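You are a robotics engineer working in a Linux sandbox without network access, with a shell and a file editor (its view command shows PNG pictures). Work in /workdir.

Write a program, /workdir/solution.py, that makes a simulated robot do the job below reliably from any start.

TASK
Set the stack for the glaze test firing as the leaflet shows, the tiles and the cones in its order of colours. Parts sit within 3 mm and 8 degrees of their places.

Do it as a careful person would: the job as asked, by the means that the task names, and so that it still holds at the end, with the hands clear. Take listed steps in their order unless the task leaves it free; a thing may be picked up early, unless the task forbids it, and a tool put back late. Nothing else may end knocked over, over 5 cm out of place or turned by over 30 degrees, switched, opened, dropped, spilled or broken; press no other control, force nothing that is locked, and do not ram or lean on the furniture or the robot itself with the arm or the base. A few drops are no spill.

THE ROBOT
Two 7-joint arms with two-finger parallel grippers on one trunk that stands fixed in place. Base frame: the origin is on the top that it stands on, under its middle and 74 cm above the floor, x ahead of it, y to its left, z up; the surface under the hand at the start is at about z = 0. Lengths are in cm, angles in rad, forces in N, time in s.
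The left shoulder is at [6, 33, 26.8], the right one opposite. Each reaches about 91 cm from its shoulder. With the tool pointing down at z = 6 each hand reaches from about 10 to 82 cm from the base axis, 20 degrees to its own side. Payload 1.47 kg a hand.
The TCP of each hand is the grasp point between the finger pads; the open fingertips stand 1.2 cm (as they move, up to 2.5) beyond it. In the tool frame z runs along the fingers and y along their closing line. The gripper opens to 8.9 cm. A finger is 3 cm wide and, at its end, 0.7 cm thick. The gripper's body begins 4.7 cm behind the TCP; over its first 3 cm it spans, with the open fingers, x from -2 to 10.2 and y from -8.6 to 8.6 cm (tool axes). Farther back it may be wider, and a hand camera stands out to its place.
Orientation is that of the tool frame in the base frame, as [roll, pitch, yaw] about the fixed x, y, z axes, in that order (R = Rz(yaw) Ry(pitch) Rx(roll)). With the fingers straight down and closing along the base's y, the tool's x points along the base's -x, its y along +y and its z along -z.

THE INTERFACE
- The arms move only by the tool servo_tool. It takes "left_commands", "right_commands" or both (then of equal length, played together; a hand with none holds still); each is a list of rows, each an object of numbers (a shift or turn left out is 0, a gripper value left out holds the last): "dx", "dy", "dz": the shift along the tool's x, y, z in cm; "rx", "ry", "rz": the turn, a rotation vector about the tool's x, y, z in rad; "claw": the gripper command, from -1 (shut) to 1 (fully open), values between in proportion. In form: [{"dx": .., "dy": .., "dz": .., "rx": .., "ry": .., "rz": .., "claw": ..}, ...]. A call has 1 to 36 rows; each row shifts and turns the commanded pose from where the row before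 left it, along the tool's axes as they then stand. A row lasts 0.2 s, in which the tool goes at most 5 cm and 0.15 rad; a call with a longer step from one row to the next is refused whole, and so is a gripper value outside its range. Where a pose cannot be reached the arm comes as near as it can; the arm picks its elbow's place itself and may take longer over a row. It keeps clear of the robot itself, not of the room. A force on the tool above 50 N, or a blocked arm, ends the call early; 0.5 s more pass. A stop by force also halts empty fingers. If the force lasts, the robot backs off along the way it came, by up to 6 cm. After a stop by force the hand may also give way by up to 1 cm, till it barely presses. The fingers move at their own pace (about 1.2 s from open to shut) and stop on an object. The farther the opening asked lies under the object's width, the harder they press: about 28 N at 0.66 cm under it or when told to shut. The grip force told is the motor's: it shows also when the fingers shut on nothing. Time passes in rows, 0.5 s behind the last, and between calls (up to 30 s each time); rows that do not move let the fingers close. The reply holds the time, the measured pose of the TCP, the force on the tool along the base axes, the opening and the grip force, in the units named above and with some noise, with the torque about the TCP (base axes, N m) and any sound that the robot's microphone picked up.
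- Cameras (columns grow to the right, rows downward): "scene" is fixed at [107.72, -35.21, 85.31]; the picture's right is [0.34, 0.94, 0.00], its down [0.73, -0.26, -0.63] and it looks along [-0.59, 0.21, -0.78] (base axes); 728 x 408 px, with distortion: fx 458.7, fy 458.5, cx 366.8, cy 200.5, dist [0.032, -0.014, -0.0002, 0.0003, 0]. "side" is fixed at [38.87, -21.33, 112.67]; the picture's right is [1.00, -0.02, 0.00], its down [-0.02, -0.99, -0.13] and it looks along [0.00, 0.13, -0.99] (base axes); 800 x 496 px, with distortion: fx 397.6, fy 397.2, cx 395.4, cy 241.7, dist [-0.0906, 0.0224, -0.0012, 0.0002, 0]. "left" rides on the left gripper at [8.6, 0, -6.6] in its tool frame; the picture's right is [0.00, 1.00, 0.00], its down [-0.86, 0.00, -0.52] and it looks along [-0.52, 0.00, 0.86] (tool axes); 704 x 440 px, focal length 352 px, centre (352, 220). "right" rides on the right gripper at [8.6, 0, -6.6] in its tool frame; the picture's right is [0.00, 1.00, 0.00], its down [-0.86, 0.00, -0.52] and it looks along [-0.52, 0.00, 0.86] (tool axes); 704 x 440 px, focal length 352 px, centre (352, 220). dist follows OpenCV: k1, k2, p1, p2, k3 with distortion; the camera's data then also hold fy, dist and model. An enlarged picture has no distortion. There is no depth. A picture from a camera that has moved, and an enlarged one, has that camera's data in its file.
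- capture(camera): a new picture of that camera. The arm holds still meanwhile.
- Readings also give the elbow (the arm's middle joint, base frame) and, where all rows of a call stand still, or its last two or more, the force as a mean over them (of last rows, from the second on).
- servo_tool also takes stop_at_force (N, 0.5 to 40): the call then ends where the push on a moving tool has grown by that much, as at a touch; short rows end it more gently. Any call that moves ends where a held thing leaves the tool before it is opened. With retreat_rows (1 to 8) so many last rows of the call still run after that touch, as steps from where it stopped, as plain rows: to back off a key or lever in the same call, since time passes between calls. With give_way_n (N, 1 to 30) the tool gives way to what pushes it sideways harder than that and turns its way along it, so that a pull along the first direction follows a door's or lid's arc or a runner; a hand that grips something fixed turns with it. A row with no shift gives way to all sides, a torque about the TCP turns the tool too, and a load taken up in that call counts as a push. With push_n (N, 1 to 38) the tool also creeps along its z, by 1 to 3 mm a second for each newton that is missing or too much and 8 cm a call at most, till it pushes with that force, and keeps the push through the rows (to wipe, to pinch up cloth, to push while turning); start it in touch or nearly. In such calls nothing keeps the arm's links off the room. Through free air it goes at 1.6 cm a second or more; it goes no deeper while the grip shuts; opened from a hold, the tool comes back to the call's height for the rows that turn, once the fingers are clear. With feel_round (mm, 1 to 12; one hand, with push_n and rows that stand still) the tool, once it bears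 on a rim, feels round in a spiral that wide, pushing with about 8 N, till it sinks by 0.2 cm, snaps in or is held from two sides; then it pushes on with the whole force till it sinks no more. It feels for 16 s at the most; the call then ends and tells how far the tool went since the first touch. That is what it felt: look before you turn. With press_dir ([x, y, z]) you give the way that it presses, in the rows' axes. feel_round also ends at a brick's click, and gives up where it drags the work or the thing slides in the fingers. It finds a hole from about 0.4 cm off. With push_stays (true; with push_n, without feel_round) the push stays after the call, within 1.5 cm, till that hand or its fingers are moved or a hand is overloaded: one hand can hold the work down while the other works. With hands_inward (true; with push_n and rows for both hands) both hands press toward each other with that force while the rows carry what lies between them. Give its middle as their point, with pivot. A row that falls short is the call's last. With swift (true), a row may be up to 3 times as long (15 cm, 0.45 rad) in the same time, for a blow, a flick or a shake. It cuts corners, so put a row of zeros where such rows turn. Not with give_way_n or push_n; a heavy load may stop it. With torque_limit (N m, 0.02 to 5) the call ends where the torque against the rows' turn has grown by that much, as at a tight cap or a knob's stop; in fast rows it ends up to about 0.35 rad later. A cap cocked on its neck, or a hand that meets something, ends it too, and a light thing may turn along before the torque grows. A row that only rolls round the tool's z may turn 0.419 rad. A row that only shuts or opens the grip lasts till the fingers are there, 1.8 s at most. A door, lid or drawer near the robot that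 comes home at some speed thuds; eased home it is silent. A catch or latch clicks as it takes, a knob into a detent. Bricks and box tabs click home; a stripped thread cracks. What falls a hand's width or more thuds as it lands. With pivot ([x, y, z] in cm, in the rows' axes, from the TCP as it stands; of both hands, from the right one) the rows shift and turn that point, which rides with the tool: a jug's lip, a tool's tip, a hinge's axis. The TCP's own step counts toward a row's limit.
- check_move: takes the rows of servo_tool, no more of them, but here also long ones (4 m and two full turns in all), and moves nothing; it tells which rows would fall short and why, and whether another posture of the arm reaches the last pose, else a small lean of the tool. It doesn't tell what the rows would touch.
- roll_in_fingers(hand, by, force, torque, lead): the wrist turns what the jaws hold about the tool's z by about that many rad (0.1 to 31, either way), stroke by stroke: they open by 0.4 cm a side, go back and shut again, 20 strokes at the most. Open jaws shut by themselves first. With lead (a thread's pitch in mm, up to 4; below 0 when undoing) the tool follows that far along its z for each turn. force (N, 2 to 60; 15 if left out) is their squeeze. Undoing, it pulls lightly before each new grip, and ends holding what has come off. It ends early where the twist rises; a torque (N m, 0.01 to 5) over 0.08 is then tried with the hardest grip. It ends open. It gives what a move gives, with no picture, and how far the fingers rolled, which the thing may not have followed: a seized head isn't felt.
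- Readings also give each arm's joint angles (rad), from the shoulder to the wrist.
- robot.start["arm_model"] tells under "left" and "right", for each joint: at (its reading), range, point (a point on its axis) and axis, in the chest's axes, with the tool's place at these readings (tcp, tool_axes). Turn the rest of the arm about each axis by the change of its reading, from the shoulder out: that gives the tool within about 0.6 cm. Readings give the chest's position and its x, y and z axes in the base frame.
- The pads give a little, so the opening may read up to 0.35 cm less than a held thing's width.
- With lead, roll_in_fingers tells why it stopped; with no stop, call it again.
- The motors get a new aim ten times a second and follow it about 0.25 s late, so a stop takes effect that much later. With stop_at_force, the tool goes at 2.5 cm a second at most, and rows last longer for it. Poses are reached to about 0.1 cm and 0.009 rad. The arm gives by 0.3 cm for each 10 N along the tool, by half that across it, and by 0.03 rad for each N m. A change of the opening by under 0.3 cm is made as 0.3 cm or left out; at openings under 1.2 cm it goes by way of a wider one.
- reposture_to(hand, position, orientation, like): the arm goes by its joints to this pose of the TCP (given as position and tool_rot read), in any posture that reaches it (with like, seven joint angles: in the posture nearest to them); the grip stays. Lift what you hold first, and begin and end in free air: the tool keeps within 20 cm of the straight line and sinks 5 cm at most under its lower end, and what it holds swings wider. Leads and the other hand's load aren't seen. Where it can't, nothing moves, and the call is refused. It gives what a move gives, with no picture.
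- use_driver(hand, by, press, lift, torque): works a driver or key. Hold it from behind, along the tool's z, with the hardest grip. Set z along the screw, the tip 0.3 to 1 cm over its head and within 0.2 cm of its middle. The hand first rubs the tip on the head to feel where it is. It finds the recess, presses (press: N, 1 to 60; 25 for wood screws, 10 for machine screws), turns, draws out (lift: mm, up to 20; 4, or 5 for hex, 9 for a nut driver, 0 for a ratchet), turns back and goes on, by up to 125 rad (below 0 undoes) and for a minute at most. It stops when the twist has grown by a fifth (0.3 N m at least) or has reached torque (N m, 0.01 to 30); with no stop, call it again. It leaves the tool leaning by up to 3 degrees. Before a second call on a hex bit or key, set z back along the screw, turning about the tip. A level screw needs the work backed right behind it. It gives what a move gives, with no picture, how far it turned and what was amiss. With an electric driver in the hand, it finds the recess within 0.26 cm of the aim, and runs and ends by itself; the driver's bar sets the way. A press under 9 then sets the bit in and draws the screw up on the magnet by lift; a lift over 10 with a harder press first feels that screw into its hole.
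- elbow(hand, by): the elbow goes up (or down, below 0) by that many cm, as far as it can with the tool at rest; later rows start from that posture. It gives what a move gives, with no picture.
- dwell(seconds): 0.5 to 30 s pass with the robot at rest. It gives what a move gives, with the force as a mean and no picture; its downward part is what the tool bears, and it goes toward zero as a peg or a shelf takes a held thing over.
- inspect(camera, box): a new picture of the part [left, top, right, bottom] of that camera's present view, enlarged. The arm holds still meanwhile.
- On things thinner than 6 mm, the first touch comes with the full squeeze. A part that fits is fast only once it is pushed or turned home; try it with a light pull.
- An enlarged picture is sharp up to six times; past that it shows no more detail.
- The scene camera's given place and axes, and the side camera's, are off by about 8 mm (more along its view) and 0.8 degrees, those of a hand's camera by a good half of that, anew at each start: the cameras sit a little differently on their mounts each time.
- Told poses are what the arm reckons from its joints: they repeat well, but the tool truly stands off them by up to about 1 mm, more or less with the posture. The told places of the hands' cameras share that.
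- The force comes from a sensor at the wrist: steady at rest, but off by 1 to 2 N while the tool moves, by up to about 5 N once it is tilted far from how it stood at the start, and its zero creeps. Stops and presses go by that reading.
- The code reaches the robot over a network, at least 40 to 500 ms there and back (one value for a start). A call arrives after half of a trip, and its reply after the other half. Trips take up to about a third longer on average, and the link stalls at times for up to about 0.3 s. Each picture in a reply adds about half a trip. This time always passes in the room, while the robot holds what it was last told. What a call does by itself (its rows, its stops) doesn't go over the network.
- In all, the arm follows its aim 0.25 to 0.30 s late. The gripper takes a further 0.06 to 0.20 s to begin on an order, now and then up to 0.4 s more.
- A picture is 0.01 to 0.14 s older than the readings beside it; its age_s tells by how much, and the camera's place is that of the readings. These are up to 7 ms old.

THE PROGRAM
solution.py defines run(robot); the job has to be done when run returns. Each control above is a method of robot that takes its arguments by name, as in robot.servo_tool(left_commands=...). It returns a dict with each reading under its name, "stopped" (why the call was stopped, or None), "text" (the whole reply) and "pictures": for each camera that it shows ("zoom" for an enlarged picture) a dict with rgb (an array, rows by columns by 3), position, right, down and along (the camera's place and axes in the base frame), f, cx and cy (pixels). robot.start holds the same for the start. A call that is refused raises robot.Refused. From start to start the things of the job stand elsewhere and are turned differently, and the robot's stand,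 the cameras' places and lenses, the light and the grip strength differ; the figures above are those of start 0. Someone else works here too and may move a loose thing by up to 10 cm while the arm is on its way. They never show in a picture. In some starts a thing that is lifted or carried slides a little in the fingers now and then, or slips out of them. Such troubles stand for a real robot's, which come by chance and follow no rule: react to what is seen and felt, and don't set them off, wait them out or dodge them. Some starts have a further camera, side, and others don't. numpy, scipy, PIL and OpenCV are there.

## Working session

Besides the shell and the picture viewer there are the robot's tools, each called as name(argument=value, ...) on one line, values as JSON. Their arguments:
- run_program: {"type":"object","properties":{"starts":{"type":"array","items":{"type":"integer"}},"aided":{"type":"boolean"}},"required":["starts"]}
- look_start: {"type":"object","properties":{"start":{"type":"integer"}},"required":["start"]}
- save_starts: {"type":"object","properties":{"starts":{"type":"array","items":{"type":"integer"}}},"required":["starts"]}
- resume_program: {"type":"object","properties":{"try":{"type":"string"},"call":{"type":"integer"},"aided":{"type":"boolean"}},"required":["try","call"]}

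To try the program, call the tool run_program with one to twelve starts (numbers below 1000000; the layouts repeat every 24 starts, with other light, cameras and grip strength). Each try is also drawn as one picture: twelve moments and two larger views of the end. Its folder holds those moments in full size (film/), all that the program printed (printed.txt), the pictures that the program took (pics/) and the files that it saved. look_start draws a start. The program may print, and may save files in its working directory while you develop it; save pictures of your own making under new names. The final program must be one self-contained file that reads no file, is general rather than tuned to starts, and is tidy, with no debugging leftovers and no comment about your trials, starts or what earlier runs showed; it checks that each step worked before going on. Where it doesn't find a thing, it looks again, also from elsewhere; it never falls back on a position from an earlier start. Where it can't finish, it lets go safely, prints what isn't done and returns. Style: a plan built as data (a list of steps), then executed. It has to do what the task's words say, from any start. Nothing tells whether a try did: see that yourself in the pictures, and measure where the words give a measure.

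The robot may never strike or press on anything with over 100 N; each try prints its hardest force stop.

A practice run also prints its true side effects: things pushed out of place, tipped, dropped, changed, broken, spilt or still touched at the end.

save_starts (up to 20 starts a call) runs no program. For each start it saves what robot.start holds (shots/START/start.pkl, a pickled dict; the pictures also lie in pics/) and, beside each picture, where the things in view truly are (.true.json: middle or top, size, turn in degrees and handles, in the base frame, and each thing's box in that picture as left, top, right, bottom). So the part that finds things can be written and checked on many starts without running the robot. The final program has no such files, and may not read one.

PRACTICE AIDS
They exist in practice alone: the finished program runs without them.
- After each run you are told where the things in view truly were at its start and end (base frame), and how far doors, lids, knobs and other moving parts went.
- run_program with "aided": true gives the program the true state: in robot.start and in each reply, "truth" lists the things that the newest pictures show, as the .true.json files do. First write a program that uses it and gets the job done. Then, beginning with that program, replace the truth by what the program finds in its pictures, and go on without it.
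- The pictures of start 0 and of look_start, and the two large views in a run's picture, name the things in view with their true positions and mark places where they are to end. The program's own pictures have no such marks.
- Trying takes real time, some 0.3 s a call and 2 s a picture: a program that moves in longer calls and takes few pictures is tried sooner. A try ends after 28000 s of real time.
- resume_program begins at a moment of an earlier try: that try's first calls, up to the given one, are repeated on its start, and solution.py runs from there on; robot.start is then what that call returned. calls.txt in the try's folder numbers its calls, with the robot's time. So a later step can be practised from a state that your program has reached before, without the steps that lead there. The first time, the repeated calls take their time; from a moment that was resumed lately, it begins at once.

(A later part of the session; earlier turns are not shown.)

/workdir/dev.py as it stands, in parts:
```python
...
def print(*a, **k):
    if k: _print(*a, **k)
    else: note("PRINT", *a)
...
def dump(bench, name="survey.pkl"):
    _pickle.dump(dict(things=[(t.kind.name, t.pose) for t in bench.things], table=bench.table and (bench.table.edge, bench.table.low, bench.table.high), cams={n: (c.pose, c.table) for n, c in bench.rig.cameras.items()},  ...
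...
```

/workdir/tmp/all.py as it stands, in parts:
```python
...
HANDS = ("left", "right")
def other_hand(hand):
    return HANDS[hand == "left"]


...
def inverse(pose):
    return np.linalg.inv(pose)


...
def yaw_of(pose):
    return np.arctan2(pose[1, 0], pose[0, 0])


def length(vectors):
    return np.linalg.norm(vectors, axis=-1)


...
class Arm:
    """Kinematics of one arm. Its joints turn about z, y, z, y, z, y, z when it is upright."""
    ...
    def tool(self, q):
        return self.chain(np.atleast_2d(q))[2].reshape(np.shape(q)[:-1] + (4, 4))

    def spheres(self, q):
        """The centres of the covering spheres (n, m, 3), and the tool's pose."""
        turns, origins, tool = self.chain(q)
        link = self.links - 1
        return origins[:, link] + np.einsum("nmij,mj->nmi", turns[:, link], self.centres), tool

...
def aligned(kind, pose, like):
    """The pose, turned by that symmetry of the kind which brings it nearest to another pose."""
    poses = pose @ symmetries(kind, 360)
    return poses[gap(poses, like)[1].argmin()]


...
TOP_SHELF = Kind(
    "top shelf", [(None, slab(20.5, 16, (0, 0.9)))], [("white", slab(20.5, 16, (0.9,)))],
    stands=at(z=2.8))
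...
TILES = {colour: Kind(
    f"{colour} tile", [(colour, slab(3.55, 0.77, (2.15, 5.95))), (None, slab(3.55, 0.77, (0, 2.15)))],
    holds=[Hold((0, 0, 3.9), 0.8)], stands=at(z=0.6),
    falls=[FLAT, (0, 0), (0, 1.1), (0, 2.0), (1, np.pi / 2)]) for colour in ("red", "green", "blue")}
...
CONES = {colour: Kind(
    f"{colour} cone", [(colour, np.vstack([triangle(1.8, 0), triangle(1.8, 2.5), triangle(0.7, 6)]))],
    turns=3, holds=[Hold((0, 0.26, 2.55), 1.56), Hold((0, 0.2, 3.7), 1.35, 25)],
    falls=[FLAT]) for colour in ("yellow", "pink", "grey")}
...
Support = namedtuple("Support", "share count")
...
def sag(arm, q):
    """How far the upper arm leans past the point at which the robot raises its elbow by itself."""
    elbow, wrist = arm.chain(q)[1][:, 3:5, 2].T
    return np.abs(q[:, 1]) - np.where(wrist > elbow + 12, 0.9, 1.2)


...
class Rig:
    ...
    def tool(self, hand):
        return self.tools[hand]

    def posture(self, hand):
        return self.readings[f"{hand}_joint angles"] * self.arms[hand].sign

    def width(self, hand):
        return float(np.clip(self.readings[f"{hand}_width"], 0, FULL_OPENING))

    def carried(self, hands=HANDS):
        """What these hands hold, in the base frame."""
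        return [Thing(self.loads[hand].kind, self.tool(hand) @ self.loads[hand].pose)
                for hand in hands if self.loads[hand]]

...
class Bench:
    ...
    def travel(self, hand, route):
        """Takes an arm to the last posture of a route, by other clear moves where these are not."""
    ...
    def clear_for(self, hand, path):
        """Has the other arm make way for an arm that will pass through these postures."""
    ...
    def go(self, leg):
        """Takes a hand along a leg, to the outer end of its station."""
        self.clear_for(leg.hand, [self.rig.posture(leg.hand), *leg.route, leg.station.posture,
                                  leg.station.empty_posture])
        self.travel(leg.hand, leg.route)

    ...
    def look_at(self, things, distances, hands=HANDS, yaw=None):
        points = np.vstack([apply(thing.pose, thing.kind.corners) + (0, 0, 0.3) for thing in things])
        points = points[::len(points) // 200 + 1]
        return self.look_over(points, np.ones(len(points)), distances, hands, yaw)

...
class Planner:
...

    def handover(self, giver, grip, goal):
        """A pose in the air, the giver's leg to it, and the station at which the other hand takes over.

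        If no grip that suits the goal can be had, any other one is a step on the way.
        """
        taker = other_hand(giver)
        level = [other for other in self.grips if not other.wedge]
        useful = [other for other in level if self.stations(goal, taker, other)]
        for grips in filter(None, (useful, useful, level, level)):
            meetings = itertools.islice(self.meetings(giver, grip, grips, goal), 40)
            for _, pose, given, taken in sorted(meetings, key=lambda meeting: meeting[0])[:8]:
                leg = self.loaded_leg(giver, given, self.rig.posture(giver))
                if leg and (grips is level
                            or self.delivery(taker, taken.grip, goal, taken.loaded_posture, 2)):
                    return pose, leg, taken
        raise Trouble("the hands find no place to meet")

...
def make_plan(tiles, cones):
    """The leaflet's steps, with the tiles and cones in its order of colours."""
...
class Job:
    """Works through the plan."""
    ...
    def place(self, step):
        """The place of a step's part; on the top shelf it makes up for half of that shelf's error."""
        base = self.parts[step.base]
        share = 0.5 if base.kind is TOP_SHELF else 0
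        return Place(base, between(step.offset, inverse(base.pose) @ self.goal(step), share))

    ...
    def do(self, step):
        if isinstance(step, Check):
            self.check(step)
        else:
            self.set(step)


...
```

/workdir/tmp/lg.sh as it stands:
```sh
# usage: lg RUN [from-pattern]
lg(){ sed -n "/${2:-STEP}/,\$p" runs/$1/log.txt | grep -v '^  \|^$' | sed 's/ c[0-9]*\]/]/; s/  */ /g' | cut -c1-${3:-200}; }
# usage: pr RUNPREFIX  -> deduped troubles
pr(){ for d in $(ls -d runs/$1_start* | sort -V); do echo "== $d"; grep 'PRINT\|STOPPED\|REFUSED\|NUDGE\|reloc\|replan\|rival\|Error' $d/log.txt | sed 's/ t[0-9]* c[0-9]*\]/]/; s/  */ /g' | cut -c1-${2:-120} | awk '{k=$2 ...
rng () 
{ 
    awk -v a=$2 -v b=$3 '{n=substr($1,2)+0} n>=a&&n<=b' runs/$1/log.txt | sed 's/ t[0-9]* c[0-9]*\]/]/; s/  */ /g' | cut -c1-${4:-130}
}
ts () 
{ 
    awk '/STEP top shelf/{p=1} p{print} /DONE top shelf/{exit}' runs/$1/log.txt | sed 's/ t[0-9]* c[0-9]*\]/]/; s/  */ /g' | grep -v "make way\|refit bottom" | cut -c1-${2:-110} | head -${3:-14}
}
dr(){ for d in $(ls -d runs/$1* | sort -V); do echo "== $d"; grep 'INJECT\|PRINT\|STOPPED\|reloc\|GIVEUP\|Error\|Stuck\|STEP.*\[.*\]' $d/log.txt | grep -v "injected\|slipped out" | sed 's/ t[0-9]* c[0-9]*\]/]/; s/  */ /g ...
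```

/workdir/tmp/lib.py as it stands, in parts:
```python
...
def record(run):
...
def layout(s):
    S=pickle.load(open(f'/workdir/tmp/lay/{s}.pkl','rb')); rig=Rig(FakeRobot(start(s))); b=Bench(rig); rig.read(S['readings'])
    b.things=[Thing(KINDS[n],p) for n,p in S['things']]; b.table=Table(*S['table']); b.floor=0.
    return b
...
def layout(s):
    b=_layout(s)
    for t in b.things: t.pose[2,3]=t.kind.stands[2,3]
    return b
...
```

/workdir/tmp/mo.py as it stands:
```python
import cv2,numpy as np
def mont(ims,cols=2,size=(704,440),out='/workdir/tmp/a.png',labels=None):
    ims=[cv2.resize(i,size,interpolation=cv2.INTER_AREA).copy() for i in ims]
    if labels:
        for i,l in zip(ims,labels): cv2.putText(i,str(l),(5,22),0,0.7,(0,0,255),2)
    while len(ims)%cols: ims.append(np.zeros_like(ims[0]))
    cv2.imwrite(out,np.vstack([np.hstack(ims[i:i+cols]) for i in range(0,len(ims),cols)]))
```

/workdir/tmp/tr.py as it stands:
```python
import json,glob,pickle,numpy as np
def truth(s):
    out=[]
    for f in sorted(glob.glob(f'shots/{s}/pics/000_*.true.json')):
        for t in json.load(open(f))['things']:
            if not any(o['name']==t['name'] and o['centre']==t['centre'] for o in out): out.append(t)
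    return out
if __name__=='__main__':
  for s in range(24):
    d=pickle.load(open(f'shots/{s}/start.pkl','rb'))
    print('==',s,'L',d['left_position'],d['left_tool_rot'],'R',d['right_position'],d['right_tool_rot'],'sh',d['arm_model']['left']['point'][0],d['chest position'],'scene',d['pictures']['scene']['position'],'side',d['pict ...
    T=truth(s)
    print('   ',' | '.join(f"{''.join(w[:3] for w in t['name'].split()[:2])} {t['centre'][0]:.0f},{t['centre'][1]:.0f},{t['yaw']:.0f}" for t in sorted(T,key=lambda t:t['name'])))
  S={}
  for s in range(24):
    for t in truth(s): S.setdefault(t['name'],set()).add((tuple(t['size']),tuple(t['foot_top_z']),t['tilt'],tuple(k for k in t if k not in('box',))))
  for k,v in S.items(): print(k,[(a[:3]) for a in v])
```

```bash
cd /workdir && cat tmp/t74.py; cat src/20_arm.py; cat dev.py
```

```text
from lib import *
run='027_start95'
for call in (258,259,260,261,262,263,265,266,267):
    b=state(run,call,'after_extension 2',False)
    sp={h:b.space_now(h) for h in HANDS}
    A={h:b.rig.arms[h].spheres(b.rig.posture(h)[None])[0][0] for h in HANDS}; r=b.rig.arms['left'].radii; l=b.rig.arms['left'].links
    D=length(A['left'][:,None]-A['right'])-r[:,None]-r; i,j=np.unravel_index(D.argmin(),D.shape)
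    print(call,'gap',D.min().round(1),'links L',l[i],'R',l[j],A['left'][i].round(),A['right'][j].round(),[sp[h].room(b.rig.posture(h)[None]).round(1) for h in HANDS],b.rig.posture('left').round(2),flush=True)
# --------------------------------------------------------------------------- the robot

FULL_OPENING = 8.9
# Spheres that cover the right arm, as (link, from, to, radius, count) in the axes of each
# link. The left arm is its mirror image.
ARM_SPHERES = [
    (2, (0, 7, 0), (0, 7, 11), 6.0, 3), (2, (0, 0, 12), (0, 0, 22), 5.3, 3),
    (3, (2.5, 1, 26), (5.25, 2, 29.3), 5.9, 2),
    (4, (0, -6, 0), (-7.75, -6, 7.5), 5.7, 3), (4, (-7.75, 0, 8), (-7.75, 0, 21), 5.0, 4),
    (5, (0, -4, -10), (0, -6, 0), 4.7, 3),
    (6, (0, 1, 0), (0, 1, 0), 5.0, 1), (6, (-7.6, 0, -2), (-7.6, 0, 8), 4.7, 3),
    (7, (0, 0, -12.5), (0, 0, -7), 5.5, 2), (7, (-6, 0, -10.5), (-9.2, 0, -8.3), 2.4, 2),
    (7, (0, -4.5, -4.5), (0, 4.5, -4.5), 3.2, 2), (7, (0, -1.5, 0), (0, 1.5, 0), 3.0, 2),
]
HAND_CAMERA = frame(spin(1, -0.543) @ spin(2, np.pi / 2), (8.6, 0, -6.6))


def fingertip_reach(width):
    """How far the fingertips stand beyond the TCP at an opening."""
    return np.sqrt(5.5 ** 2 - (width / 2 - 0.9) ** 2) - 3.0


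@functools.cache
def finger_solids(width):
    """Pad, finger and knuckle on either side, in tool axes."""
    tip, inner = fingertip_reach(width), width / 2
    elbow_y, elbow_z = inner + 5.25 - 0.1 * width, -3.4 - 0.4 * width
    shapes = [
        np.vstack([box((-1.6, 1.6), (inner, inner + 0.7), (tip,)),
                   box((-1.6, 1.6), (inner, inner + 1.3), (tip - 1.0, tip - 4.1))]),
        box((-1.6, 1.6), (inner + 0.5, inner + 2.0), (tip - 3.8, -4.8)),
        np.vstack([box((-0.7, 0.7), (inner + 1.5,), (tip - 4.0,)),
                   box((-0.7, 0.7), (elbow_y,), (elbow_z + 0.3, elbow_z - 0.5)),
                   box((-0.7, 0.7), (4.5,), (-5.0, elbow_z - 2.0))]),
    ]
    return [Solid(shape * (1, side, 1)) for shape in shapes for side in (1, -1)]


HAND_SOLIDS = [Solid(corners) for corners in (
    np.vstack([slab(4.8, 9.8, (-4.8,)), slab(5.8, 10.4, (-9,)), slab(7.5, 8.8, (-15.6,))]),
    box((-5.8, -3.0), (-1.8, 1.8), (-8.2, -12.0)),
    np.vstack([box((7.5, 10.9), (-1.3, 1.3), (-6.6, -10.0)), box((3.0,), (-0.5, 0.5), (-12.8,))]),
    box((-1, 1), (-5.6, 5.6), (-15.6, -17.6)),
)]


def skin(solids, spacing):
    """Points about that far apart along all lines between the corners of the solids."""
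    points = []
    for solid in solids:
        lines = [np.linspace(a, b, int(length(b - a) / spacing) + 2)
                 for a, b in itertools.combinations(solid.corners, 2)]
        inner = np.vstack(lines)
        inner = inner[solid.distance(inner) > -0.05]
        inner = np.vstack([solid.corners, inner])
        first = np.unique(np.floor(inner / spacing), axis=0, return_index=True)[1]
        points.append(inner[np.union1d(first, np.arange(len(solid.corners)))])
    return np.vstack(points)


@functools.cache
def hand_skin(width):
    """Points that cover the gripper, and the room that each should have beyond a finger's."""
    fingers = finger_solids(width)
    parts = skin(fingers[:2], 1.0), skin(fingers[2:], 1.5), skin(HAND_SOLIDS, 2.4)
    return np.vstack(parts), np.repeat([0, 0.2, 0.4], [len(part) for part in parts])


class Arm:
    """Kinematics of one arm. Its joints turn about z, y, z, y, z, y, z when it is upright."""

    def __init__(self, start, hand):
        model = start["arm_model"][hand]
        chest = np.array(start["chest axes"]).T
        points = np.array(model["point"]) @ chest.T + start["chest position"]
        axes = np.array(model["axis"]) @ chest.T
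        tool = frame(chest @ np.array(model["tool_axes"]).T,
                     chest @ model["tcp"] + start["chest position"])
        for joint in range(6, -1, -1):
            back = Rotation.from_rotvec(-model["at"][joint] * axes[joint]).as_matrix()
            undo = frame(back, points[joint] - back @ points[joint])
            points[joint:], axes[joint:] = apply(undo, points[joint:]), axes[joint:] @ back.T
            tool = undo @ tool
        self.sign = np.sign(axes.sum(1))
        self.limits = np.sort(np.array(model["range"]) * self.sign[:, None], axis=1)
        self.shoulder = points[1]
        foot = dict(x=self.shoulder[0], y=self.shoulder[1], corners=12)
        self.column = [Solid(cylinder(5.4, 0, 32.5, **foot)), Solid(cylinder(6.6, 0, 1.5, **foot)),
                       Solid(box((-10, 0), (-3, 3), (0, 5)) + self.shoulder * (1, 1, 0))]
        # The robot keeps the fingers out of this oval round the arm's foot.
        post = cylinder(6.55, 0, 15, corners=16) + self.shoulder * (1, 1, 0)
        self.shield = Solid(np.vstack([post + (1.6, 0, 0), post - (5, 0, 0)]))
        self.upper, self.fore, self.wrist = (
            (b - a) * (1, 0, 1) for a, b in
            ((points[1], points[3]), (points[3], points[5]), (points[5], tool[:3, 3])))
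        self.tool_axes = tool[:3, :3].round()
        self.links = np.concatenate([[s[0]] * s[4] for s in ARM_SPHERES])
        self.centres = np.vstack([np.linspace(s[1], s[2], s[4]) for s in ARM_SPHERES])
        self.centres[:, 1] *= 1 if hand == "right" else -1
        self.radii = np.concatenate([[s[3]] * s[4] for s in ARM_SPHERES])

    def chain(self, q):
        """For postures (n, 7): the axes and origin of each link, and the tool's pose."""
        turns = [spin(2, q[:, 0])]
        for joint in range(1, 7):
            turns.append(turns[-1] @ spin(1 if joint % 2 else 2, q[:, joint]))
        shoulder = np.broadcast_to(self.shoulder, (len(q), 3))
        elbow = shoulder + turns[2] @ self.upper
        wrist = elbow + turns[3] @ self.fore
        tcp = wrist + turns[5] @ self.wrist
        origins = np.stack([shoulder, shoulder, shoulder, elbow, wrist, wrist, tcp], 1)
        return np.stack(turns, 1), origins, frame(turns[6] @ self.tool_axes, tcp)

    def tool(self, q):
        return self.chain(np.atleast_2d(q))[2].reshape(np.shape(q)[:-1] + (4, 4))

    def spheres(self, q):
        """The centres of the covering spheres (n, m, 3), and the tool's pose."""
        turns, origins, tool = self.chain(q)
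        link = self.links - 1
        return origins[:, link] + np.einsum("nmij,mj->nmi", turns[:, link], self.centres), tool

    def room_in_joints(self, q):
        return np.minimum(q - self.limits[:, 0], self.limits[:, 1] - q).min(-1)

    def postures(self, poses, samples=48):
        """Postures that reach the poses, for many angles of the last joint: (pose index, q)."""
        last = np.tile(np.linspace(*self.limits[6] * 0.97, samples), len(poses))
        index = np.repeat(np.arange(len(poses)), samples)
        sixth = poses[index, :3, :3] @ self.tool_axes.T @ spin(2, -last)
        reach = poses[index, :3, 3] - sixth @ self.wrist - self.shoulder
        upper, fore = length(self.upper), length(self.fore)
        bend = (length(reach) ** 2 - upper ** 2 - fore ** 2) / (2 * upper * fore)
        index, last, sixth, reach, bend = (
            a[np.abs(bend) < 1] for a in (index, last, sixth, reach, bend))
        elbow = (np.arccos(bend) + np.arctan2(self.upper[0], self.upper[2])
                 - np.arctan2(self.fore[0], self.fore[2]))
        span = self.upper + spin(1, elbow) @ self.fore
        lean = np.arctan2(span[:, 0], span[:, 2])
        line = (spin(2, np.arctan2(reach[:, 1], reach[:, 0]))
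                @ spin(1, np.arccos(reach[:, 2] / length(reach))))
        # The elbow swivels about that line until the forearm is square to the sixth axis.
        x, y, z = np.einsum("nji,nj->in", line, sixth[:, :, 1])
        ratio = -z / (np.tan(elbow - lean) * np.hypot(x, y) + 1e-12)
        found = []
        for side, flip in itertools.product((1, -1), repeat=2):
            swivel = np.arctan2(y, x) + side * np.arccos(ratio.clip(-1, 1))
            third = line @ spin(2, swivel) @ spin(1, -lean)
            rest = np.swapaxes(third @ spin(1, elbow), 1, 2) @ sixth
            q = np.c_[np.arctan2(flip * third[:, 1, 2], flip * third[:, 0, 2]),
                      flip * np.arccos(third[:, 2, 2].clip(-1, 1)),
                      np.arctan2(flip * third[:, 2, 1], -flip * third[:, 2, 0]), elbow,
                      np.arctan2(-rest[:, 0, 1], rest[:, 1, 1]),
                      np.arctan2(-rest[:, 2, 0], rest[:, 2, 2]), last]
            good = (np.abs(ratio) < 1) & (self.room_in_joints(q) > 0.06)
            found.append((index[good], q[good]))
        return tuple(np.concatenate(column) for column in zip(*found))

    def follow(self, q, poses, rounds=3):
        """The postures after small steps to the poses with the least joint motion."""
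        for _ in range(rounds):
            turns, origins, tool = self.chain(q)
            axes = np.stack([turns[:, j, :, 1 if j % 2 else 2] for j in range(7)], 1)
            jacobian = np.concatenate([np.cross(axes, tool[:, None, :3, 3] - origins), 20 * axes], 2)
            turn = np.cross(tool[:, :3, :3], poses[:, :3, :3], axis=1).sum(2) / 2
            error = np.concatenate([poses[:, :3, 3] - tool[:, :3, 3], 20 * turn], 1)
            normal = np.swapaxes(jacobian, 1, 2) @ jacobian + 0.3 * np.eye(6)
            step = (jacobian @ np.linalg.solve(normal, error[..., None]))[..., 0]
            q = q + step.clip(-0.4, 0.4)
        return q




import pickle as _pickle, time as _time, traceback as _tb
_log = open("log.txt", "w", buffering=1)
_now = {"n": 0, "t": 0}
np.set_printoptions(precision=3, suppress=True, linewidth=200, legacy="1.25")
def note(*a): print(f"[{_now['n']} t{_now['t']:.0f} c{_time.process_time():.0f}]", *a, file=_log)
_print = print
def print(*a, **k):
    if k: _print(*a, **k)
    else: note("PRINT", *a)
_NAMES = {'marked bottom shelf': BOTTOM_SHELF, 'spigot prop': PROP, 'prop extension': EXTENSION, 'slotted tile setter': SETTER, 'thin top shelf': TOP_SHELF, 'cone plaque': PLAQUE, 'trial cup': CUP}
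_NAMES.update({f'{c} trial tile': k for c, k in TILES.items()}); _NAMES.update({f'{c} witness cone': k for c, k in CONES.items()})
def wrap(angle, period=2 * np.pi): return (angle + period / 2) % period - period / 2
def off(thing):
    """estimate minus truth"""
    T = [t for t in _now.get("truth") or [] if _NAMES.get(t["name"]) is thing.kind]
    if not T: return ""
    c = apply(thing.pose, thing.kind.corners); mid = thing.middle
    mids = [mid] if thing.kind.turns != 3 else [mid + (thing.pose @ at(yaw=a))[:3, 1] * 0.26 for a in (0, 2.094, 4.189)]
    t, m = min(((t, m) for t in T for m in mids), key=lambda p: length(p[1] - p[0]["centre"]))
    ya = np.degrees(wrap(yaw_of(thing.pose) - np.radians(t["yaw"]), 2 * np.pi / thing.kind.turns)) if thing.kind.turns else 0
    return f"ERR{(m - t['centre']).round(2)} {ya:.1f}"
def dump(bench, name="survey.pkl"):
    _pickle.dump(dict(things=[(t.kind.name, t.pose) for t in bench.things], table=bench.table and (bench.table.edge, bench.table.low, bench.table.high), cams={n: (c.pose, c.table) for n, c in bench.rig.cameras.items()}, views=[v.pose for v in bench.views]), open(name, "wb"))
_run = run
def run(robot):
    rec = open("rec.pkl", "wb")
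    def strip(r): return {k: ({n: {a: b for a, b in p.items() if a != "rgb"} for n, p in v.items()} if k == "pictures" else v) for k, v in r.items()}
    _pickle.dump(("start", {}, strip(robot.start)), rec)
    class Spy:
        Refused = robot.Refused; start = robot.start
        def __getattr__(self, name):
            def f(**k):
                try: r = getattr(robot, name)(**k)
                except robot.Refused as e:
                    _pickle.dump((name, k, str(e)), rec); rec.flush(); note("REFUSED", name, e); raise
                _now["n"] += 1; _now["t"] = r.get("t", _now["t"]); _now["truth"] = r.get("truth", _now.get("truth"))
                _pickle.dump((name, k, strip(r)), rec); rec.flush()
                if r.get("stopped") and "as much as was asked" not in r["stopped"]: note("STOPPED", name, r["stopped"])
                return r
            return f
    t = _time.time()
    try: _run(Spy())
    except Exception:
        note(_tb.format_exc()); _print(_tb.format_exc().splitlines()[-1])
    _print(f"sim {_now['t']:.0f} real {_time.time() - t:.0f} cpu {_time.process_time():.0f} calls {_now['n']}")


# ---- injected drops
DROP = 0.0
_fault = {"rng": None, "done": set(), "armed": None}
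def _drop(rig, hand, what):
    load = rig.loads[hand]
    note("INJECT", what, load.kind.name, (rig.tool(hand) @ load.pose)[:3, 3].round(1))
    rig.jaws(hand, min(rig.width(hand) + 1.6, FULL_OPENING)); rig.call("dwell", seconds=0.5); rig.jaws(hand, 0)
    raise Trouble("the held thing left the tool (injected)")
_pick = Handler.pick
def _pick2(self, thing, leg):
    if _fault["rng"] is None: _fault["rng"] = np.random.default_rng(int(abs(self.rig.robot.start["left_position"][0]) * 1e3) + SALT)
    rng = _fault["rng"]; first = thing not in _fault["done"]; _fault["done"].add(thing)
    if not first or rng.random() > DROP * WEIGHT.get(thing.kind.name.split()[-1], 1): return _pick(self, thing, leg)
    if rng.random() < TRAVEL:
        _pick(self, thing, leg); _fault["armed"] = rng.uniform(0.2, 1); return
    shift = self.grasp(thing, leg)
    if shift is None: return
    way = shift @ leg.station.loaded; high = rng.uniform(3, 8)
    path = [between(a, b, n / 5) for a, b in itertools.pairwise(way) for n in range(1, 6)]
    self.reach(leg.hand, [p for p in path if p[2, 3] < way[0][2, 3] + high] or path[:1], 0.8)
    _drop(self.rig, leg.hand, "lift")
Handler.pick = _pick2
_travel = Bench.travel
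def _travel2(self, hand, route):
    if _fault["armed"] and self.rig.loads[hand]:
        path = np.array([self.rig.posture(hand), *route]); x = _fault["armed"] * len(route); _fault["armed"] = None; n = min(int(x), len(route) - 1)
        _travel(self, hand, [*route[:n], path[n] + (x - n) * (path[n + 1] - path[n])])
        _drop(self.rig, hand, "travel")
    return _travel(self, hand, route)
Bench.travel = _travel2
_do = Job.do
def _do2(self, step):
    try: _do(self, step)
    except (Stuck, Trouble) as e:
        if not DROP or getattr(step, "kind", None) in (SETTER, PROP, EXTENSION, TOP_SHELF, PLAQUE): raise
        note("GIVEUP", step.name, e)
        for h in HANDS:
            if self.rig.loads[h]: raise
        if hasattr(step, "kind"): self.skip = getattr(self, "skip", []) + [step.name]
Job.do = _do2
_check = Job.check
Job.check = lambda self, c: _check(self, c._replace(steps=[s for s in c.steps if s.name not in getattr(self, "skip", [])]))
SALT, TRAVEL, WEIGHT = 0, 0.25, {"shelf": 0.7, "prop": 0.6, "extension": 0.5, "tile": 1.2, "cone": 1.2, "cup": 1.5}
```

```bash
cd /workdir && cat > tmp/t76.py <<'E'
from lib import *
import os
rows=[]
for d in sorted(glob.glob('/workdir/runs/02[67]_start*')):
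    run=os.path.basename(d); R=record(run); arms={h:Arm(R[0][3],h) for h in HANDS}; rd=dict(R[0][3])
    for n,name,k,r in R[1:]:
        if name=='reposture_to':
            h=k['hand']; a=arms[h]; o=arms[other_hand(h)]
            q0=np.array(rd[h+'_joint angles'])*a.sign; q1=np.array(k['like'])*a.sign; qo=np.array(rd[other_hand(h)+'_joint angles'])*o.sign
            Q=np.linspace(q0,q1,20); C,T=a.spheres(Q); O=o.spheres(qo[None])[0][0]
            D=(length(C[:,:,None]-O)-a.radii[:,None]-o.radii).min((1,2))
            held=rd[h+'_width']<8 and rd[h+'_finger_force']>10
            got=None if isinstance(r,str) else np.abs(np.array(r[h+'_joint angles'])*a.sign-q1).max()
            rows.append((run,n,h,isinstance(r,str),D.min(),D[0],D[-1],sag(a,Q).max(),held,np.abs(q1-q0).max(),got,q0,q1))
        if not isinstance(r,str): rd.update(r)
for r in rows:
    if r[3]: print(r[0],r[1],r[2],'gap %.1f %.1f %.1f sag %.2f'%r[4:8],'held' if r[8] else '','dq %.1f'%r[9],r[11].round(1),r[12].round(1))
g=np.array([r[4] for r in rows]); ref=np.array([r[3] for r in rows])
for lo,hi in ((-9,3),(3,4),(4,5),(5,6),(6,8),(8,10),(10,14),(14,99)): m=(g>=lo)&(g<hi); print(lo,hi,m.sum(),ref[m].sum())
got=np.array([r[10] for r in rows if r[10] is not None]); print(np.percentile(got,[50,90,99,100]),(got>0.3).sum(),len(got))
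for r in rows:
    if r[10] and r[10]>0.4: print('drift',r[0],r[1],r[2],round(r[10],2),'gap %.1f'%r[4],'sag %.2f'%r[7])
E
cd tmp && python t76.py
```

```text
026_start66 452 left gap 5.3 18.5 11.6 sag -0.76  dq 1.3 [-0.3  0.4  0.3  1.2  0.1  2.6  0.2] [ 0.3 -0.1 -0.8  2.5 -1.1  2.6 -0.5]
026_start67 213 right gap -5.5 5.9 -5.5 sag -0.34 held dq 0.3 [ 0.4  0.9  1.1  1.6 -0.8  1.2  1.4] [ 0.2  0.9  1.   1.3 -0.7  1.4  1.2]
026_start67 214 right gap -5.6 9.4 -5.6 sag -0.34 held dq 0.5 [ 0.1  0.8  1.   1.7 -0.5  1.9  1.5] [ 0.2  0.9  1.   1.3 -0.7  1.4  1.2]
026_start67 215 right gap -5.6 6.0 -5.6 sag -0.34 held dq 0.6 [ 0.1  0.7  1.   1.7 -0.4  2.   1.4] [ 0.2  0.9  1.   1.3 -0.7  1.4  1.2]
026_start67 294 left gap 35.1 35.1 35.5 sag 0.12  dq 1.3 [-0.6  1.   1.7  0.8 -2.   2.1 -1.6] [-0.6  0.4  0.6  1.5 -2.2  1.2 -0.3]
026_start69 49 right gap 15.3 24.7 15.3 sag -0.09 held dq 3.1 [-0.9  1.1  2.3  2.6 -0.9  1.7 -0.8] [-0.3  1.1  1.7  2.6 -1.8  1.8  2.3]
026_start69 269 right gap 18.0 20.2 42.2 sag 0.19 held dq 1.5 [-0.   1.4  2.1  2.9 -1.   1.5 -2.4] [-1.6  0.5  1.7  2.6 -0.9  1.7 -0.9]
026_start71 141 right gap -6.6 1.1 -6.6 sag 0.03  dq 0.6 [ 2.6  1.2 -2.6  2.6  0.6  1.2 -0.8] [ 2.6  1.  -2.   2.7  0.5  1.6 -0.9]
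026_start71 143 right gap -6.7 7.3 -6.7 sag -0.19  dq 0.5 [ 2.4  0.8 -2.5  2.3  0.2  1.7 -0.8] [ 2.6  1.  -2.   2.7  0.5  1.6 -0.9]
027_start62 354 left gap 20.5 23.0 20.5 sag -0.49  dq 1.4 [ 0.1  0.7 -0.8  0.9 -0.2  2.2 -1. ] [ 0.2  0.1 -0.7  2.3 -1.4  2.5 -0.6]
027_start74 28 right gap 34.2 41.8 34.2 sag 0.19  dq 1.4 [ 1.6 -0.8  0.8  1.7  0.3  2.1 -0.6] [ 1.4 -1.2  0.7  2.5 -1.1  2.3 -1.7]
027_start86 266 left gap 30.3 30.3 39.3 sag 0.35 held dq 0.9 [-1.1  1.6  1.2  1.6 -0.6 -0.7  0.7] [-0.7  0.6  0.3  1.9  0.4 -1.   1.2]
027_start91 37 right gap -6.3 5.8 -6.3 sag -0.24  dq 0.8 [-0.9  0.2  1.4  2.6 -1.7  1.7 -0.2] [-0.3  1.   1.7  2.4 -1.   1.2 -0.8]
027_start91 38 right gap -6.3 4.6 -6.3 sag -0.24  dq 0.5 [-0.6  0.5  1.3  2.2 -1.1  1.  -0.4] [-0.3  1.   1.7  2.4 -1.   1.2 -0.8]
027_start91 39 right gap -6.3 6.8 -6.3 sag -0.24  dq 0.6 [-0.9  0.6  1.6  2.  -0.8  1.2 -0.7] [-0.3  1.   1.7  2.4 -1.   1.2 -0.8]
027_start91 298 left gap 13.5 13.6 33.3 sag -0.56  dq 1.1 [-0.3  0.6 -1.2  1.3  1.6  1.9  0.4] [-0.3 -0.  -0.4  2.1  1.8  2.1  1.5]
027_start95 259 right gap -3.8 2.3 -3.8 sag -0.69  dq 0.4 [-0.1  0.4  1.3  1.5 -0.4  1.4  1. ] [ 0.4  0.5  1.   1.6 -0.4  1.3  0.9]
027_start95 260 right gap -8.3 6.3 -8.3 sag -0.57  dq 0.6 [ 0.   0.5  1.1  1.2 -0.4  1.7  1.1] [ 0.4  0.6  0.9  1.7 -0.6  1.1  1. ]
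027_start95 261 right gap -8.3 5.1 -8.3 sag -0.44  dq 1.1 [ 0.   0.8  0.8  1.1 -0.3  2.2  0.3] [ 0.4  0.6  0.9  1.7 -0.6  1.1  1. ]
-9 3 54 11
3 4 10 0
4 5 57 0
5 6 167 1
6 8 309 0
8 10 264 0
10 14 377 1
14 99 1707 6
[0.033 0.076 0.139 3.772] 9 2926
drift 026_start62 208 left 2.48 gap 17.8 sag -1.04
drift 026_start64 415 left 0.4 gap 18.6 sag -0.98
drift 026_start67 43 left 0.57 gap 9.4 sag 0.25
drift 026_start69 433 left 0.41 gap 36.6 sag -1.16
drift 026_start71 37 right 1.14 gap 42.9 sag 0.14
drift 027_start95 266 left 2.16 gap -2.6 sag -0.13
drift 027_start95 267 left 3.77 gap -1.9 sag -0.05
```

```bash
cd /workdir && cat > tmp/t77.py <<'E'
from lib import *
import os
# least arm-arm gap at the end of every call, from joint readings
for d in sorted(sum((glob.glob(f'/workdir/runs/{p}_start*') for p in sys.argv[1:]),[])):
    run=os.path.basename(d); R=record(run); arms={h:Arm(R[0][3],h) for h in HANDS}; rd=dict(R[0][3]); out=[]; refs=[]
    for n,name,k,r in R[1:]:
        if isinstance(r,str):
            if name=='reposture_to':
                h=k['hand']; a=arms[h]; o=arms[other_hand(h)]; q1=np.array(k['like'])*a.sign; qo=np.array(rd[other_hand(h)+'_joint angles'])*o.sign
                refs.append((n,round((length(a.spheres(q1[None])[0][0][:,None]-o.spheres(qo[None])[0][0])-a.radii[:,None]-o.radii).min())))
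            continue
        rd.update(r)
        A=[arms[h].spheres((np.array(rd[h+'_joint angles'])*arms[h].sign)[None])[0][0] for h in HANDS]; a=arms['left']
        D=length(A[0][:,None]-A[1])-a.radii[:,None]-a.radii; i,j=np.unravel_index(D.argmin(),D.shape)
        if D.min()<2: out.append((n,round(D.min(),1),a.links[i],a.links[j]))
    if out or refs:
        groups=[]
        for o in out:
            if groups and o[0]-groups[-1][-1][0]<3: groups[-1].append(o)
            else: groups.append([o])
        print(run,[(g[0][0],g[-1][0],*min(g,key=lambda o:o[1])[1:]) for g in groups],'refused',refs)
E
cd tmp && python t77.py 025 026 027
```

```text
025_start48 [(52, 52, 1.3, 3, 6)] refused [(6, 50)]
025_start49 [] refused [(259, 42)]
025_start50 [] refused [(258, 39), (259, 40), (260, 40)]
025_start51 [] refused [(402, 11), (402, 13), (402, 13)]
025_start53 [] refused [(202, 22), (202, 15), (202, 15), (442, 14), (443, 14)]
025_start58 [(227, 228, -1.0, 3, 6), (234, 234, -0.8, 3, 6)] refused []
025_start60 [] refused [(308, 25), (309, 25), (310, 25)]
026_start62 [(249, 250, 0.5, 7, 6), (256, 256, 0.4, 7, 6)] refused []
026_start66 [] refused [(452, 12)]
026_start67 [(64, 65, 1.7, 7, 4), (72, 72, 1.8, 7, 4), (217, 220, -2.3, 6, 6), (224, 228, -3.2, 6, 6), (280, 280, -0.3, 7, 6)] refused [(213, -6), (214, -6), (215, -6), (294, 36)]
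026_start69 [] refused [(49, 15), (269, 42)]
026_start71 [(141, 141, 1.1, 7, 7), (145, 150, -1.0, 7, 6)] refused [(141, -7), (143, -7)]
027_start62 [(38, 38, 1.3, 3, 6)] refused [(354, 21)]
027_start69 [(276, 280, 0.4, 7, 7)] refused []
027_start74 [] refused [(28, 34)]
027_start80 [(375, 387, 0.6, 7, 7), (514, 514, -2.5, 4, 6)] refused []
027_start86 [] refused [(266, 39)]
027_start91 [(41, 46, -0.7, 7, 6), (69, 70, -0.5, 3, 6), (76, 76, -0.3, 3, 6), (107, 108, 1.6, 3, 6), (115, 115, 1.6, 3, 6), (208, 209, -1.5, 3, 6), (215, 215, -1.2, 3, 6), (218, 219, 2.0, 6, 6), (280, 285, 0.6, 7, 5)] refused [(37, -6), (38, -6), (39, -6), (298, 33)]
027_start95 [(263, 267, -2.6, 5, 4)] refused [(259, -4), (260, -8), (261, -8)]
```

```bash
cd /workdir && . tmp/lg.sh; f(){ echo "== $1"; rng $1 $2 $3 100 | grep -v "refit\|in hand\|memorise\|track"; }; f 027_start91 28 42; f 027_start91 60 70; f 027_start91 200 209; f 025_start58 218 228; f 026_start62 240 250; f 027_start80 505 516; f 026_start67 205 228; f 026_start71 136 146
```

```text
== 027_start91
[34] calibrated 8 Support(share=0.9324956786090884, count=6887) [(array([0., 0., 0.]), array([0., 0.
[34] top shelf [(79.0, 7.0, 1.85)]
[34] add top shelf [(79.2, 7.05, 2.8, 163.1, 1.85)]
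[34] setter [(17.0, 6.0, 1.62), (25.0, 3.0, 0.72)]
[34] add setter [(16.99, 5.51, 0.0, 162.0, 1.62)]
[34] plaque [(64.0, -25.0, 1.58)]
[34] add plaque [(64.44, -25.07, 0.0, -57.3, 1.58)]
[34] cup [(33.0, -12.0, 1.81)]
[34] add cup [(33.33, -11.88, 0.0, 0.0, 1.81)]
[34] red tile [(19.0, 15.0, 1.38)]
[34] add red tile [(18.75, 15.47, 0.6, 177.8, 1.38)]
[34] green tile [(30.0, 15.0, 1.63)]
[34] add green tile [(30.35, 15.18, 0.6, -1.6, 1.63)]
[34] blue tile [(25.0, 15.0, 1.55)]
[34] add blue tile [(24.54, 15.33, 0.6, -1.7, 1.55)]
[34] prop [(31.0, 1.0, 1.59), (18.0, -8.0, 1.49), (22.0, 32.0, 1.34)]
[34] add prop [(30.95, 0.6, 0.0, 0.0, 1.59), (17.51, -8.07, 0.0, 0.0, 1.49), (22.31, 31.71, 0.0, 0.0
[34] extension [(17.0, -3.0, 1.53), (3.0, -11.0, 1.49), (28.0, 23.0, 1.46)]
[34] add extension [(17.13, -2.83, 0.0, 0.0, 1.53), (2.74, -11.42, 0.0, 0.0, 1.49), (28.25, 22.9, 0.
[34] yellow cone [(64.0, -4.0, 1.65)]
[34] add yellow cone [(64.43, -3.85, 0.0, 27.4, 1.65)]
[34] pink cone [(53.0, -19.0, 1.48)]
[34] add pink cone [(53.28, -18.89, 0.0, -174.0, 1.48)]
[34] grey cone [(69.0, -13.0, 1.46), (1.0, 4.0, 0.92)]
[34] add grey cone [(69.22, -12.86, 0.0, -159.3, 1.46)]
[34] cone stand [(85.0, -7.0, 0.95)]
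[34] add cone stand [(85.19, -7.05, 0.0, -0.1, 0.95)]
[34] order {'rgb': 0.0, 'rbg': 0.0, 'grb': 0.0, 'gbr': 0.54, 'brg': 0.0, 'bgr': 0.95}
[34] order {'ypg': 0.91, 'ygp': 0.3, 'pyg': 0.0, 'pgy': 0.0, 'gyp': 0.0, 'gpy': 0.0}
[34] STEP setter right 4 direct
[37] REFUSED reposture_to it found no way there; nothing moved
[38] REFUSED reposture_to it found no way there; nothing moved
[39] REFUSED reposture_to it found no way there; nothing moved
== 027_start91
[60] hover 0 [0.01 0.04]
[62] hover 1 [0.02 0.03]
[63] down (0, 0) -0.02 True [-0.2, -0.1, -0.1]
[67] DONE setter [0.05]
[67] STEP blue tile right 15 direct
== 027_start91
[204] DONE prop 3 [0.09]
[204] STEP extension right 5 direct
[205] make way left [1.] [6.]
== 025_start58
[218] hover 1 [ 0.02 -0. ]
[219] down (0, 0) 0.0 True [0.0, -0.4, -0.2]
[223] DONE extension 1 [0.03]
[223] STEP extension right 7 direct
[224] make way left [4.] [9.]
== 026_start62
[240] hover 0 [-0.01 0.04]
[242] hover 1 [-0.06 0.04]
[243] down (0, 0) -0.0 True [0.0, 0.1, 0.6]
[247] DONE extension 2 [0.01]
[247] STEP extension right 2 direct
== 027_start80
[505] hover 1 [0.06 0.31]
[507] hover 2 [0.06 0.1 ]
[508] down (0, 0) 0.11 True [-0.4, 0.2, 1.1]
[512] DONE cup [0.3]
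[512] NUDGE cup 0.3 right 1
== 026_start67
[211] gripped 3.01 27.9 [-0.09 -0.06 -0.01] [-0.8, 0.0, -0.2]
[213] put right 2 1 
[213] REFUSED reposture_to it found no way there; nothing moved
[214] REFUSED reposture_to it found no way there; nothing moved
[215] REFUSED reposture_to it found no way there; nothing moved
[218] hover 0 [4.12 0.77]
[220] hover 1 [ 0. -0.01]
[221] down (0, 0) -0.01 True [-0.4, -0.4, 0.1]
[226] PRINT extension 1: the right hand falls short.
[226] STEP extension right 3 direct
== 026_start71
[139] round 3 [('bot', 0.96, 1313), ('set', 0.75, 334), ('blu', 0.74, 359), ('gre', 0.77, 322), ('re
[139] CHECK [('set', 0.09), ('blu', 0.08), ('gre', 0.07), ('red', 0.05)]
[139] STEP prop right 8 direct
[141] REFUSED reposture_to it found no way there; nothing moved
[143] REFUSED reposture_to it found no way there; nothing moved
```

```bash
cd /workdir
cat tmp/par.sh; cat src/55_grips.py | sed -n 95,175p; ls tmp/lay | tr '\n' ' '
```

```text
par () 
{ 
    ( python $1 0 1 2 3 4 5 6 7 8 9 10 11 > tmp/o1.txt 2>&1 & python $1 12 13 14 15 16 17 18 19 20 21 23 > tmp/o2.txt 2>&1;
    wait );
    cat tmp/o1.txt tmp/o2.txt
}
    if kind is not TOP_SHELF:
        above = at(z=rise_of(kind)) @ tool
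        way = [tool, above, above @ at(z=-STAND_OFF / 2), above @ at(z=-STAND_OFF)]
        return way, way, min(grip.width + PLAY + 6 * abs(grip.askew), FULL_OPENING)
    if not lies_low(kind, pose):
        loaded = [at(z=z) @ tool for z in (0, rise_of(kind), 3.5, 6)]
        return [tool @ at(z=-z) for z in (0, 3, 6, 9)], loaded, grip.width + PLAY
    return shelf_pickup(pose, grip)


def shelf_pickup(pose, grip):
    """The ways for a low shelf.

    The tilted jaws wedge its edge, and flatten as they raise it about the far end of its rest.
    """
    inward = grip.tool[:3, 2]
    ahead = frame(np.c_[inward, np.cross((0, 0, 1), inward), (0, 0, 1)])
    tool, ahead = inverse(ahead) @ grip.tool, pose @ ahead
    edge, hinge = (-10.25, 4.7) if abs(inward[0]) > 0.7 else (-8, 5.1)

    def jaws(lean, wedge, play=0.0):
        """The tool and its opening when the shelf leans, and the jaws stand at an angle to it."""
        width = (0.9 + grip.bite * max(0, np.sin(wedge))) / np.cos(wedge) + play
        tilted = spin(1, wedge)
        tcp = tilted @ (grip.bite - fingertip_reach(width), 0, width / 2 - play / 5)
        tcp += edge, tool[1, 3], 0
        raised = ahead @ at(hinge) @ frame(spin(1, lean)) @ at(-hinge)
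        return raised @ frame(tilted @ tool[:3, :3], tcp), width

    entry, opening = jaws(0, grip.wedge, 1.0)
    arc = [jaws(SHELF_LEAN * share, (grip.wedge + 0.03) * (1 - share ** 1.4) - 0.03)[0]
           for share in np.linspace(0, 1, 7)]
    level = at(z=13) @ pose @ grip.tool
    loaded = arc + [at(z=3) @ arc[-1], between(at(z=3) @ arc[-1], level, 0.5), level]
    return [entry @ at(z=-z) for z in (0, 3, 6.5, 10)], loaded, opening


def stations(kind, pose, grip, space_for):
    """The stations at which an arm can meet a part with that grip, the cheapest first.

    space_for(width, load, also) gives the arm's space without the part, plus the things in also.
    """
    if lies_low(kind, pose) and not grip.wedge:
        return []
    grips = [grip._replace(tool=turn @ grip.tool) for turn in symmetries(kind)]
    empty, loaded, opening = map(np.array, zip(*(ways(kind, pose, g) for g in grips)))
    bare = space_for(opening[0], None, [Thing(kind, pose)])
    full = space_for(grip.width, Thing(kind, inverse(grip.tool)), [])
    arm = bare.arm
    rooms = [space.hand_room(way.reshape(-1, 4, 4)).reshape(way.shape[:2]) for space, way in (
        (bare, empty), (full, loaded[:, -3:]), (space_for(grip.width, None, []), loaded[:, :-3]))]
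    hand_room = np.hstack(rooms).min(1)
    usable = np.flatnonzero((hand_room > TIGHT_ROOM) & (rooms[0][:, -1] > 1) & (rooms[1][:, -1] > 1))
    index, q = arm.postures(empty[usable, 0], max(32, 200 // len(grips)))
    if not len(index):
        return []
    blind, screens = np.zeros(len(grips)), Screens(full.solids)
    marks = apply(pose, 0.9 * kind.corners[::len(kind.corners) // 16 + 1] + (0, 0, 0.3))
    for n in usable[np.unique(index)] if kind is not TOP_SHELF else ():
        blind[n] = np.mean([screens.hide(eye[:3, 3], marks) for eye in empty[n, 1::2] @ HAND_CAMERA])
    index, room = usable[index], bare.arm_room(q)
    index, q, room = index[room > 0], q[room > 0], room[room > 0]
    slack, ends, swing = arm.room_in_joints(q), [], 0
    for way, space in ((empty, bare), (loaded, full)):
        end = q
        for n in range(1, way.shape[1] if len(q) else 0):
            end = arm.follow(end, way[index, n])
            missed = np.maximum(*gap(arm.tool(end), way[index, n])) > 0.02
            slack = np.minimum(slack, arm.room_in_joints(end) - missed)
            room = np.minimum(room, space.arm_room(end))
        ends.append(end)
        swing = swing + np.abs(end - q).max(1)
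    cost = (grip.cost + 3 * swing + 25 * (0.4 - slack).clip(0) + 1.5 * (4 - room).clip(0)
            + 8 * (0.7 - hand_room[index]).clip(0) + 25 * blind[index] + 15 * sag(arm, q).clip(0))
    bend = np.abs([end[:, 5] for end in ends]).min(0)
    cost += 20 * (BENT_WRIST + 0.1 - bend).clip(0) + 4 * (q[:, 5] < 0) * (kind is not TOP_SHELF)
    good = np.flatnonzero((slack > 0.1) & (room > 0))
    return [Station(cost[n], grips[index[n]], empty[index[n]], loaded[index[n]], opening[0],
                    q[n], ends[0][n], ends[1][n]) for n in good[np.argsort(cost[good])][:150]]


0.pkl 1.pkl 10.pkl 11.pkl 12.pkl 13.pkl 14.pkl 15.pkl 16.pkl 17.pkl 18.pkl 19.pkl 2.pkl 20.pkl 21.pkl 23.pkl 3.pkl 4.pkl 5.pkl 6.pkl 7.pkl 8.pkl 9.pkl 
```

```bash
cd /workdir && cp -r src /tmp/src_027 && cat > tmp/kin.py <<'E'
"""Whole job, kinematics only: prints arm-arm gaps at stations and troubles."""
from lib import *
import lib,os
QUIET=True
lib.note=lambda *a: None if QUIET else print(*a)
def setq(rig,h,q):
    rig.readings[h+'_joint angles']=q*rig.arms[h].sign; rig.tools[h]=rig.aims[h]=rig.arms[h].tool(q)
def gaps(rig,h,Q):
    a,o=rig.arms[h],rig.arms[other_hand(h)]
    return (length(a.spheres(np.array(Q))[0][:,:,None]-o.spheres(rig.posture(other_hand(h))[None])[0][0])-a.radii[:,None]-o.radii).min()
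def simulate(s,seed=0,cases=None):
    b=layout(s); rig=b.rig; b.random=np.random.default_rng(seed); log=[]; stat=dict(moves=0,time=0.,ways=0,waycpu=0.)
    def swing(h,q):
        g=gaps(rig,h,np.linspace(rig.posture(h),q,8))
        if g<1.5: log.append(f'swing gap {g:.1f}')
        stat['moves']+=1; stat['time']+=1.2+np.abs(q-rig.posture(h)).max()/0.85
        setq(rig,h,q)
    rig.swing=rig.slew=swing
    rig.view=lambda *a: copy.copy(b.first_views['left'])
    def jaws(h,w): rig.readings[h+'_width']=w
    rig.jaws=jaws
    mw=b.make_way
    def make_way(h,pts):
        if cases is not None: cases.append(dict(s=s,hand=h,points=pts,q={k:rig.posture(k) for k in HANDS},w={k:rig.width(k) for k in HANDS},things=[(t.kind.name,t.pose) for t in b.things+rig.carried()]))
        t=time.time(); r=mw(h,pts); stat['waycpu']+=time.time()-t; return r
    b.make_way=make_way
    plan=make_plan([TILES[c] for c in('blue','green','red')],[CONES[c] for c in('yellow','pink','grey')])
    job=Job(b,plan); H=job.handler
    def at_station(h,st,what):
        g=gaps(rig,h,[st.posture,st.empty_posture,st.loaded_posture])
        if g<4: log.append(f'{what} gap {g:.1f}')
    def look_round(things,sides):
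        yaws = yaw_of(things[0].pose) + np.pi / 4 + np.arange(sides) * 2 * np.pi / sides
        n=len(list(filter(None,(b.look_at(things,(24,36),yaw=y) for y in yaws))))
        if n<2: log.append(f'{n} of {sides} views of {things[-1].kind.name}')
        return {t:Support(1.,100) for t in things}
    H.gauge.look_round=look_round; H.gauge.measure=lambda *a: Support(1.,100)
    def pick(th,leg):
        jaws(leg.hand,leg.station.opening); b.go(leg); at_station(leg.hand,leg.station,'pick '+th.kind.name)
        setq(rig,leg.hand,leg.station.loaded_posture); jaws(leg.hand,leg.station.grip.width)
        b.things.remove(th); th.pose,th.place=inverse(leg.station.grip.tool),None; rig.loads[leg.hand]=th
    def put(leg,place):
        h,st=leg.hand,leg.station; th=rig.loads[h]; b.go(leg)
        if th.kind is TOP_SHELF:
            setq(rig,h,st.loaded_posture); look_round([place.base,*rig.carried([h])],3); b.clear_for(h,[st.posture,st.empty_posture])
        at_station(h,st,'put '+th.kind.name)
        th.pose=aligned(th.kind,place.pose,st.loaded[0]@th.pose); th.place=place if place.base else None; rig.loads[h]=None; b.things.append(th)
        setq(rig,h,st.empty_posture); jaws(h,st.opening)
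    def hand_over(leg,st):
        g,t=leg.hand,other_hand(leg.hand); sh=rig.loads[g]; b.go(leg); at_station(g,leg.station,'give'); setq(rig,g,leg.station.posture)
        look_round(rig.carried([g]),2); jaws(t,st.opening+1); b.travel(t,[st.empty_posture]); setq(rig,t,st.posture); jaws(t,st.grip.width)
        sh.pose=inverse(st.grip.tool); rig.loads[g],rig.loads[t]=None,sh; setq(rig,g,leg.station.empty_posture); jaws(g,leg.station.opening+1); log.append('handover')
    H.pick,H.put,H.hand_over=pick,put,hand_over
    H.check_hold=lambda h:None; H.withdraw=lambda h:None
    lib.print=lambda *a,**k: log.append(' '.join(map(str,a)))
    t=time.time()
    try:
        for step in plan: job.do(step)
    except Stuck as e: log.append(f'STUCK {e}')
    del lib.print
    print(s,seed,f"cpu {time.time()-t:.0f} way {stat['waycpu']:.0f} moves {stat['moves']} t {stat['time']:.0f}",log,flush=True)
if __name__=='__main__':
    seed=int(os.environ.get('SEED',0))
    for s in map(int,sys.argv[1:]):
        cases=[]; simulate(s,seed,cases)
        if os.environ.get('KEEP'): pickle.dump(cases,open(f'/workdir/tmp/lay/cases{s}.pkl','wb'))
E
cd tmp && export OMP_NUM_THREADS=1 OPENBLAS_NUM_THREADS=1 && (KEEP=1 python kin.py 23 & KEEP=1 python kin.py 19; wait)
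```

```text
19 0 cpu 46 way 3 moves 87 t 241 ['pick blue tile gap 3.6', 'pick extension gap 2.9', 'swing gap 0.8', 'put extension gap 0.8', 'swing gap 0.8', 'swing gap 1.0', 'swing gap 1.0', 'handover']
23 0 cpu 72 way 11 moves 98 t 240 ['swing gap -9.0', 'swing gap -9.0', 'pick extension gap -7.0', 'swing gap -7.0', 'put extension gap 1.5', '0 of 2 views of top shelf', 'handover', 'handover']
```

```bash
cd /workdir/tmp && export OMP_NUM_THREADS=1 OPENBLAS_NUM_THREADS=1 && (KEEP=1 python kin.py 0 1 2 3 4 5 6 7 8 9 10 > k1.txt 2>&1 & KEEP=1 python kin.py 11 12 13 14 15 16 17 18 20 21 > k2.txt 2>&1; wait); cat k1.txt k2.txt | cut -c1-330
```

```text
Still running in the background as job /tmp/bash_jobs.1000/12300c9622fa (pid 13692).
```

```bash
cd /workdir/tmp; cat k1.txt k2.txt | cut -c1-330
```

```text
0 0 cpu 47 way 2 moves 95 t 248 []
1 0 cpu 543 way 2 moves 65 t 171 ['cup: no way to reach the cup.', 'cup: no way to reach the cup.', 'cup: no way to reach the cup.', 'cup: no way to reach the cup.', 'cup: no way to reach the cup.', 'cup: no way to reach the cup.', 'cup: no way to reach the cup.', 'cup: no way to reach the cup.', 'STUCK the cup could not be set'
11 0 cpu 359 way 1 moves 61 t 159 ['cup: no way to reach the cup.', 'cup: no way to reach the cup.', 'cup: no way to reach the cup.', 'cup: no way to reach the cup.', 'cup: no way to reach the cup.', 'cup: no way to reach the cup.', 'cup: no way to reach the cup.', 'cup: no way to reach the cup.', 'STUCK the cup could not be set
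12 0 cpu 44 way 1 moves 74 t 198 []
13 0 cpu 543 way 7 moves 93 t 242 ['pick green tile gap 3.5', 'handover', 'swing gap -3.2', 'put plaque gap -8.4', 'swing gap -3.2', 'pick yellow cone gap 0.3', 'cup: no way to reach the cup.', 'cup: no way to reach the cup.', 'cup: no way to reach the cup.', 'cup: no way to reach the cup.', 'cup: no way to reach the cup.', 'cup
14 0 cpu 47 way 5 moves 96 t 234 ['handover']
```

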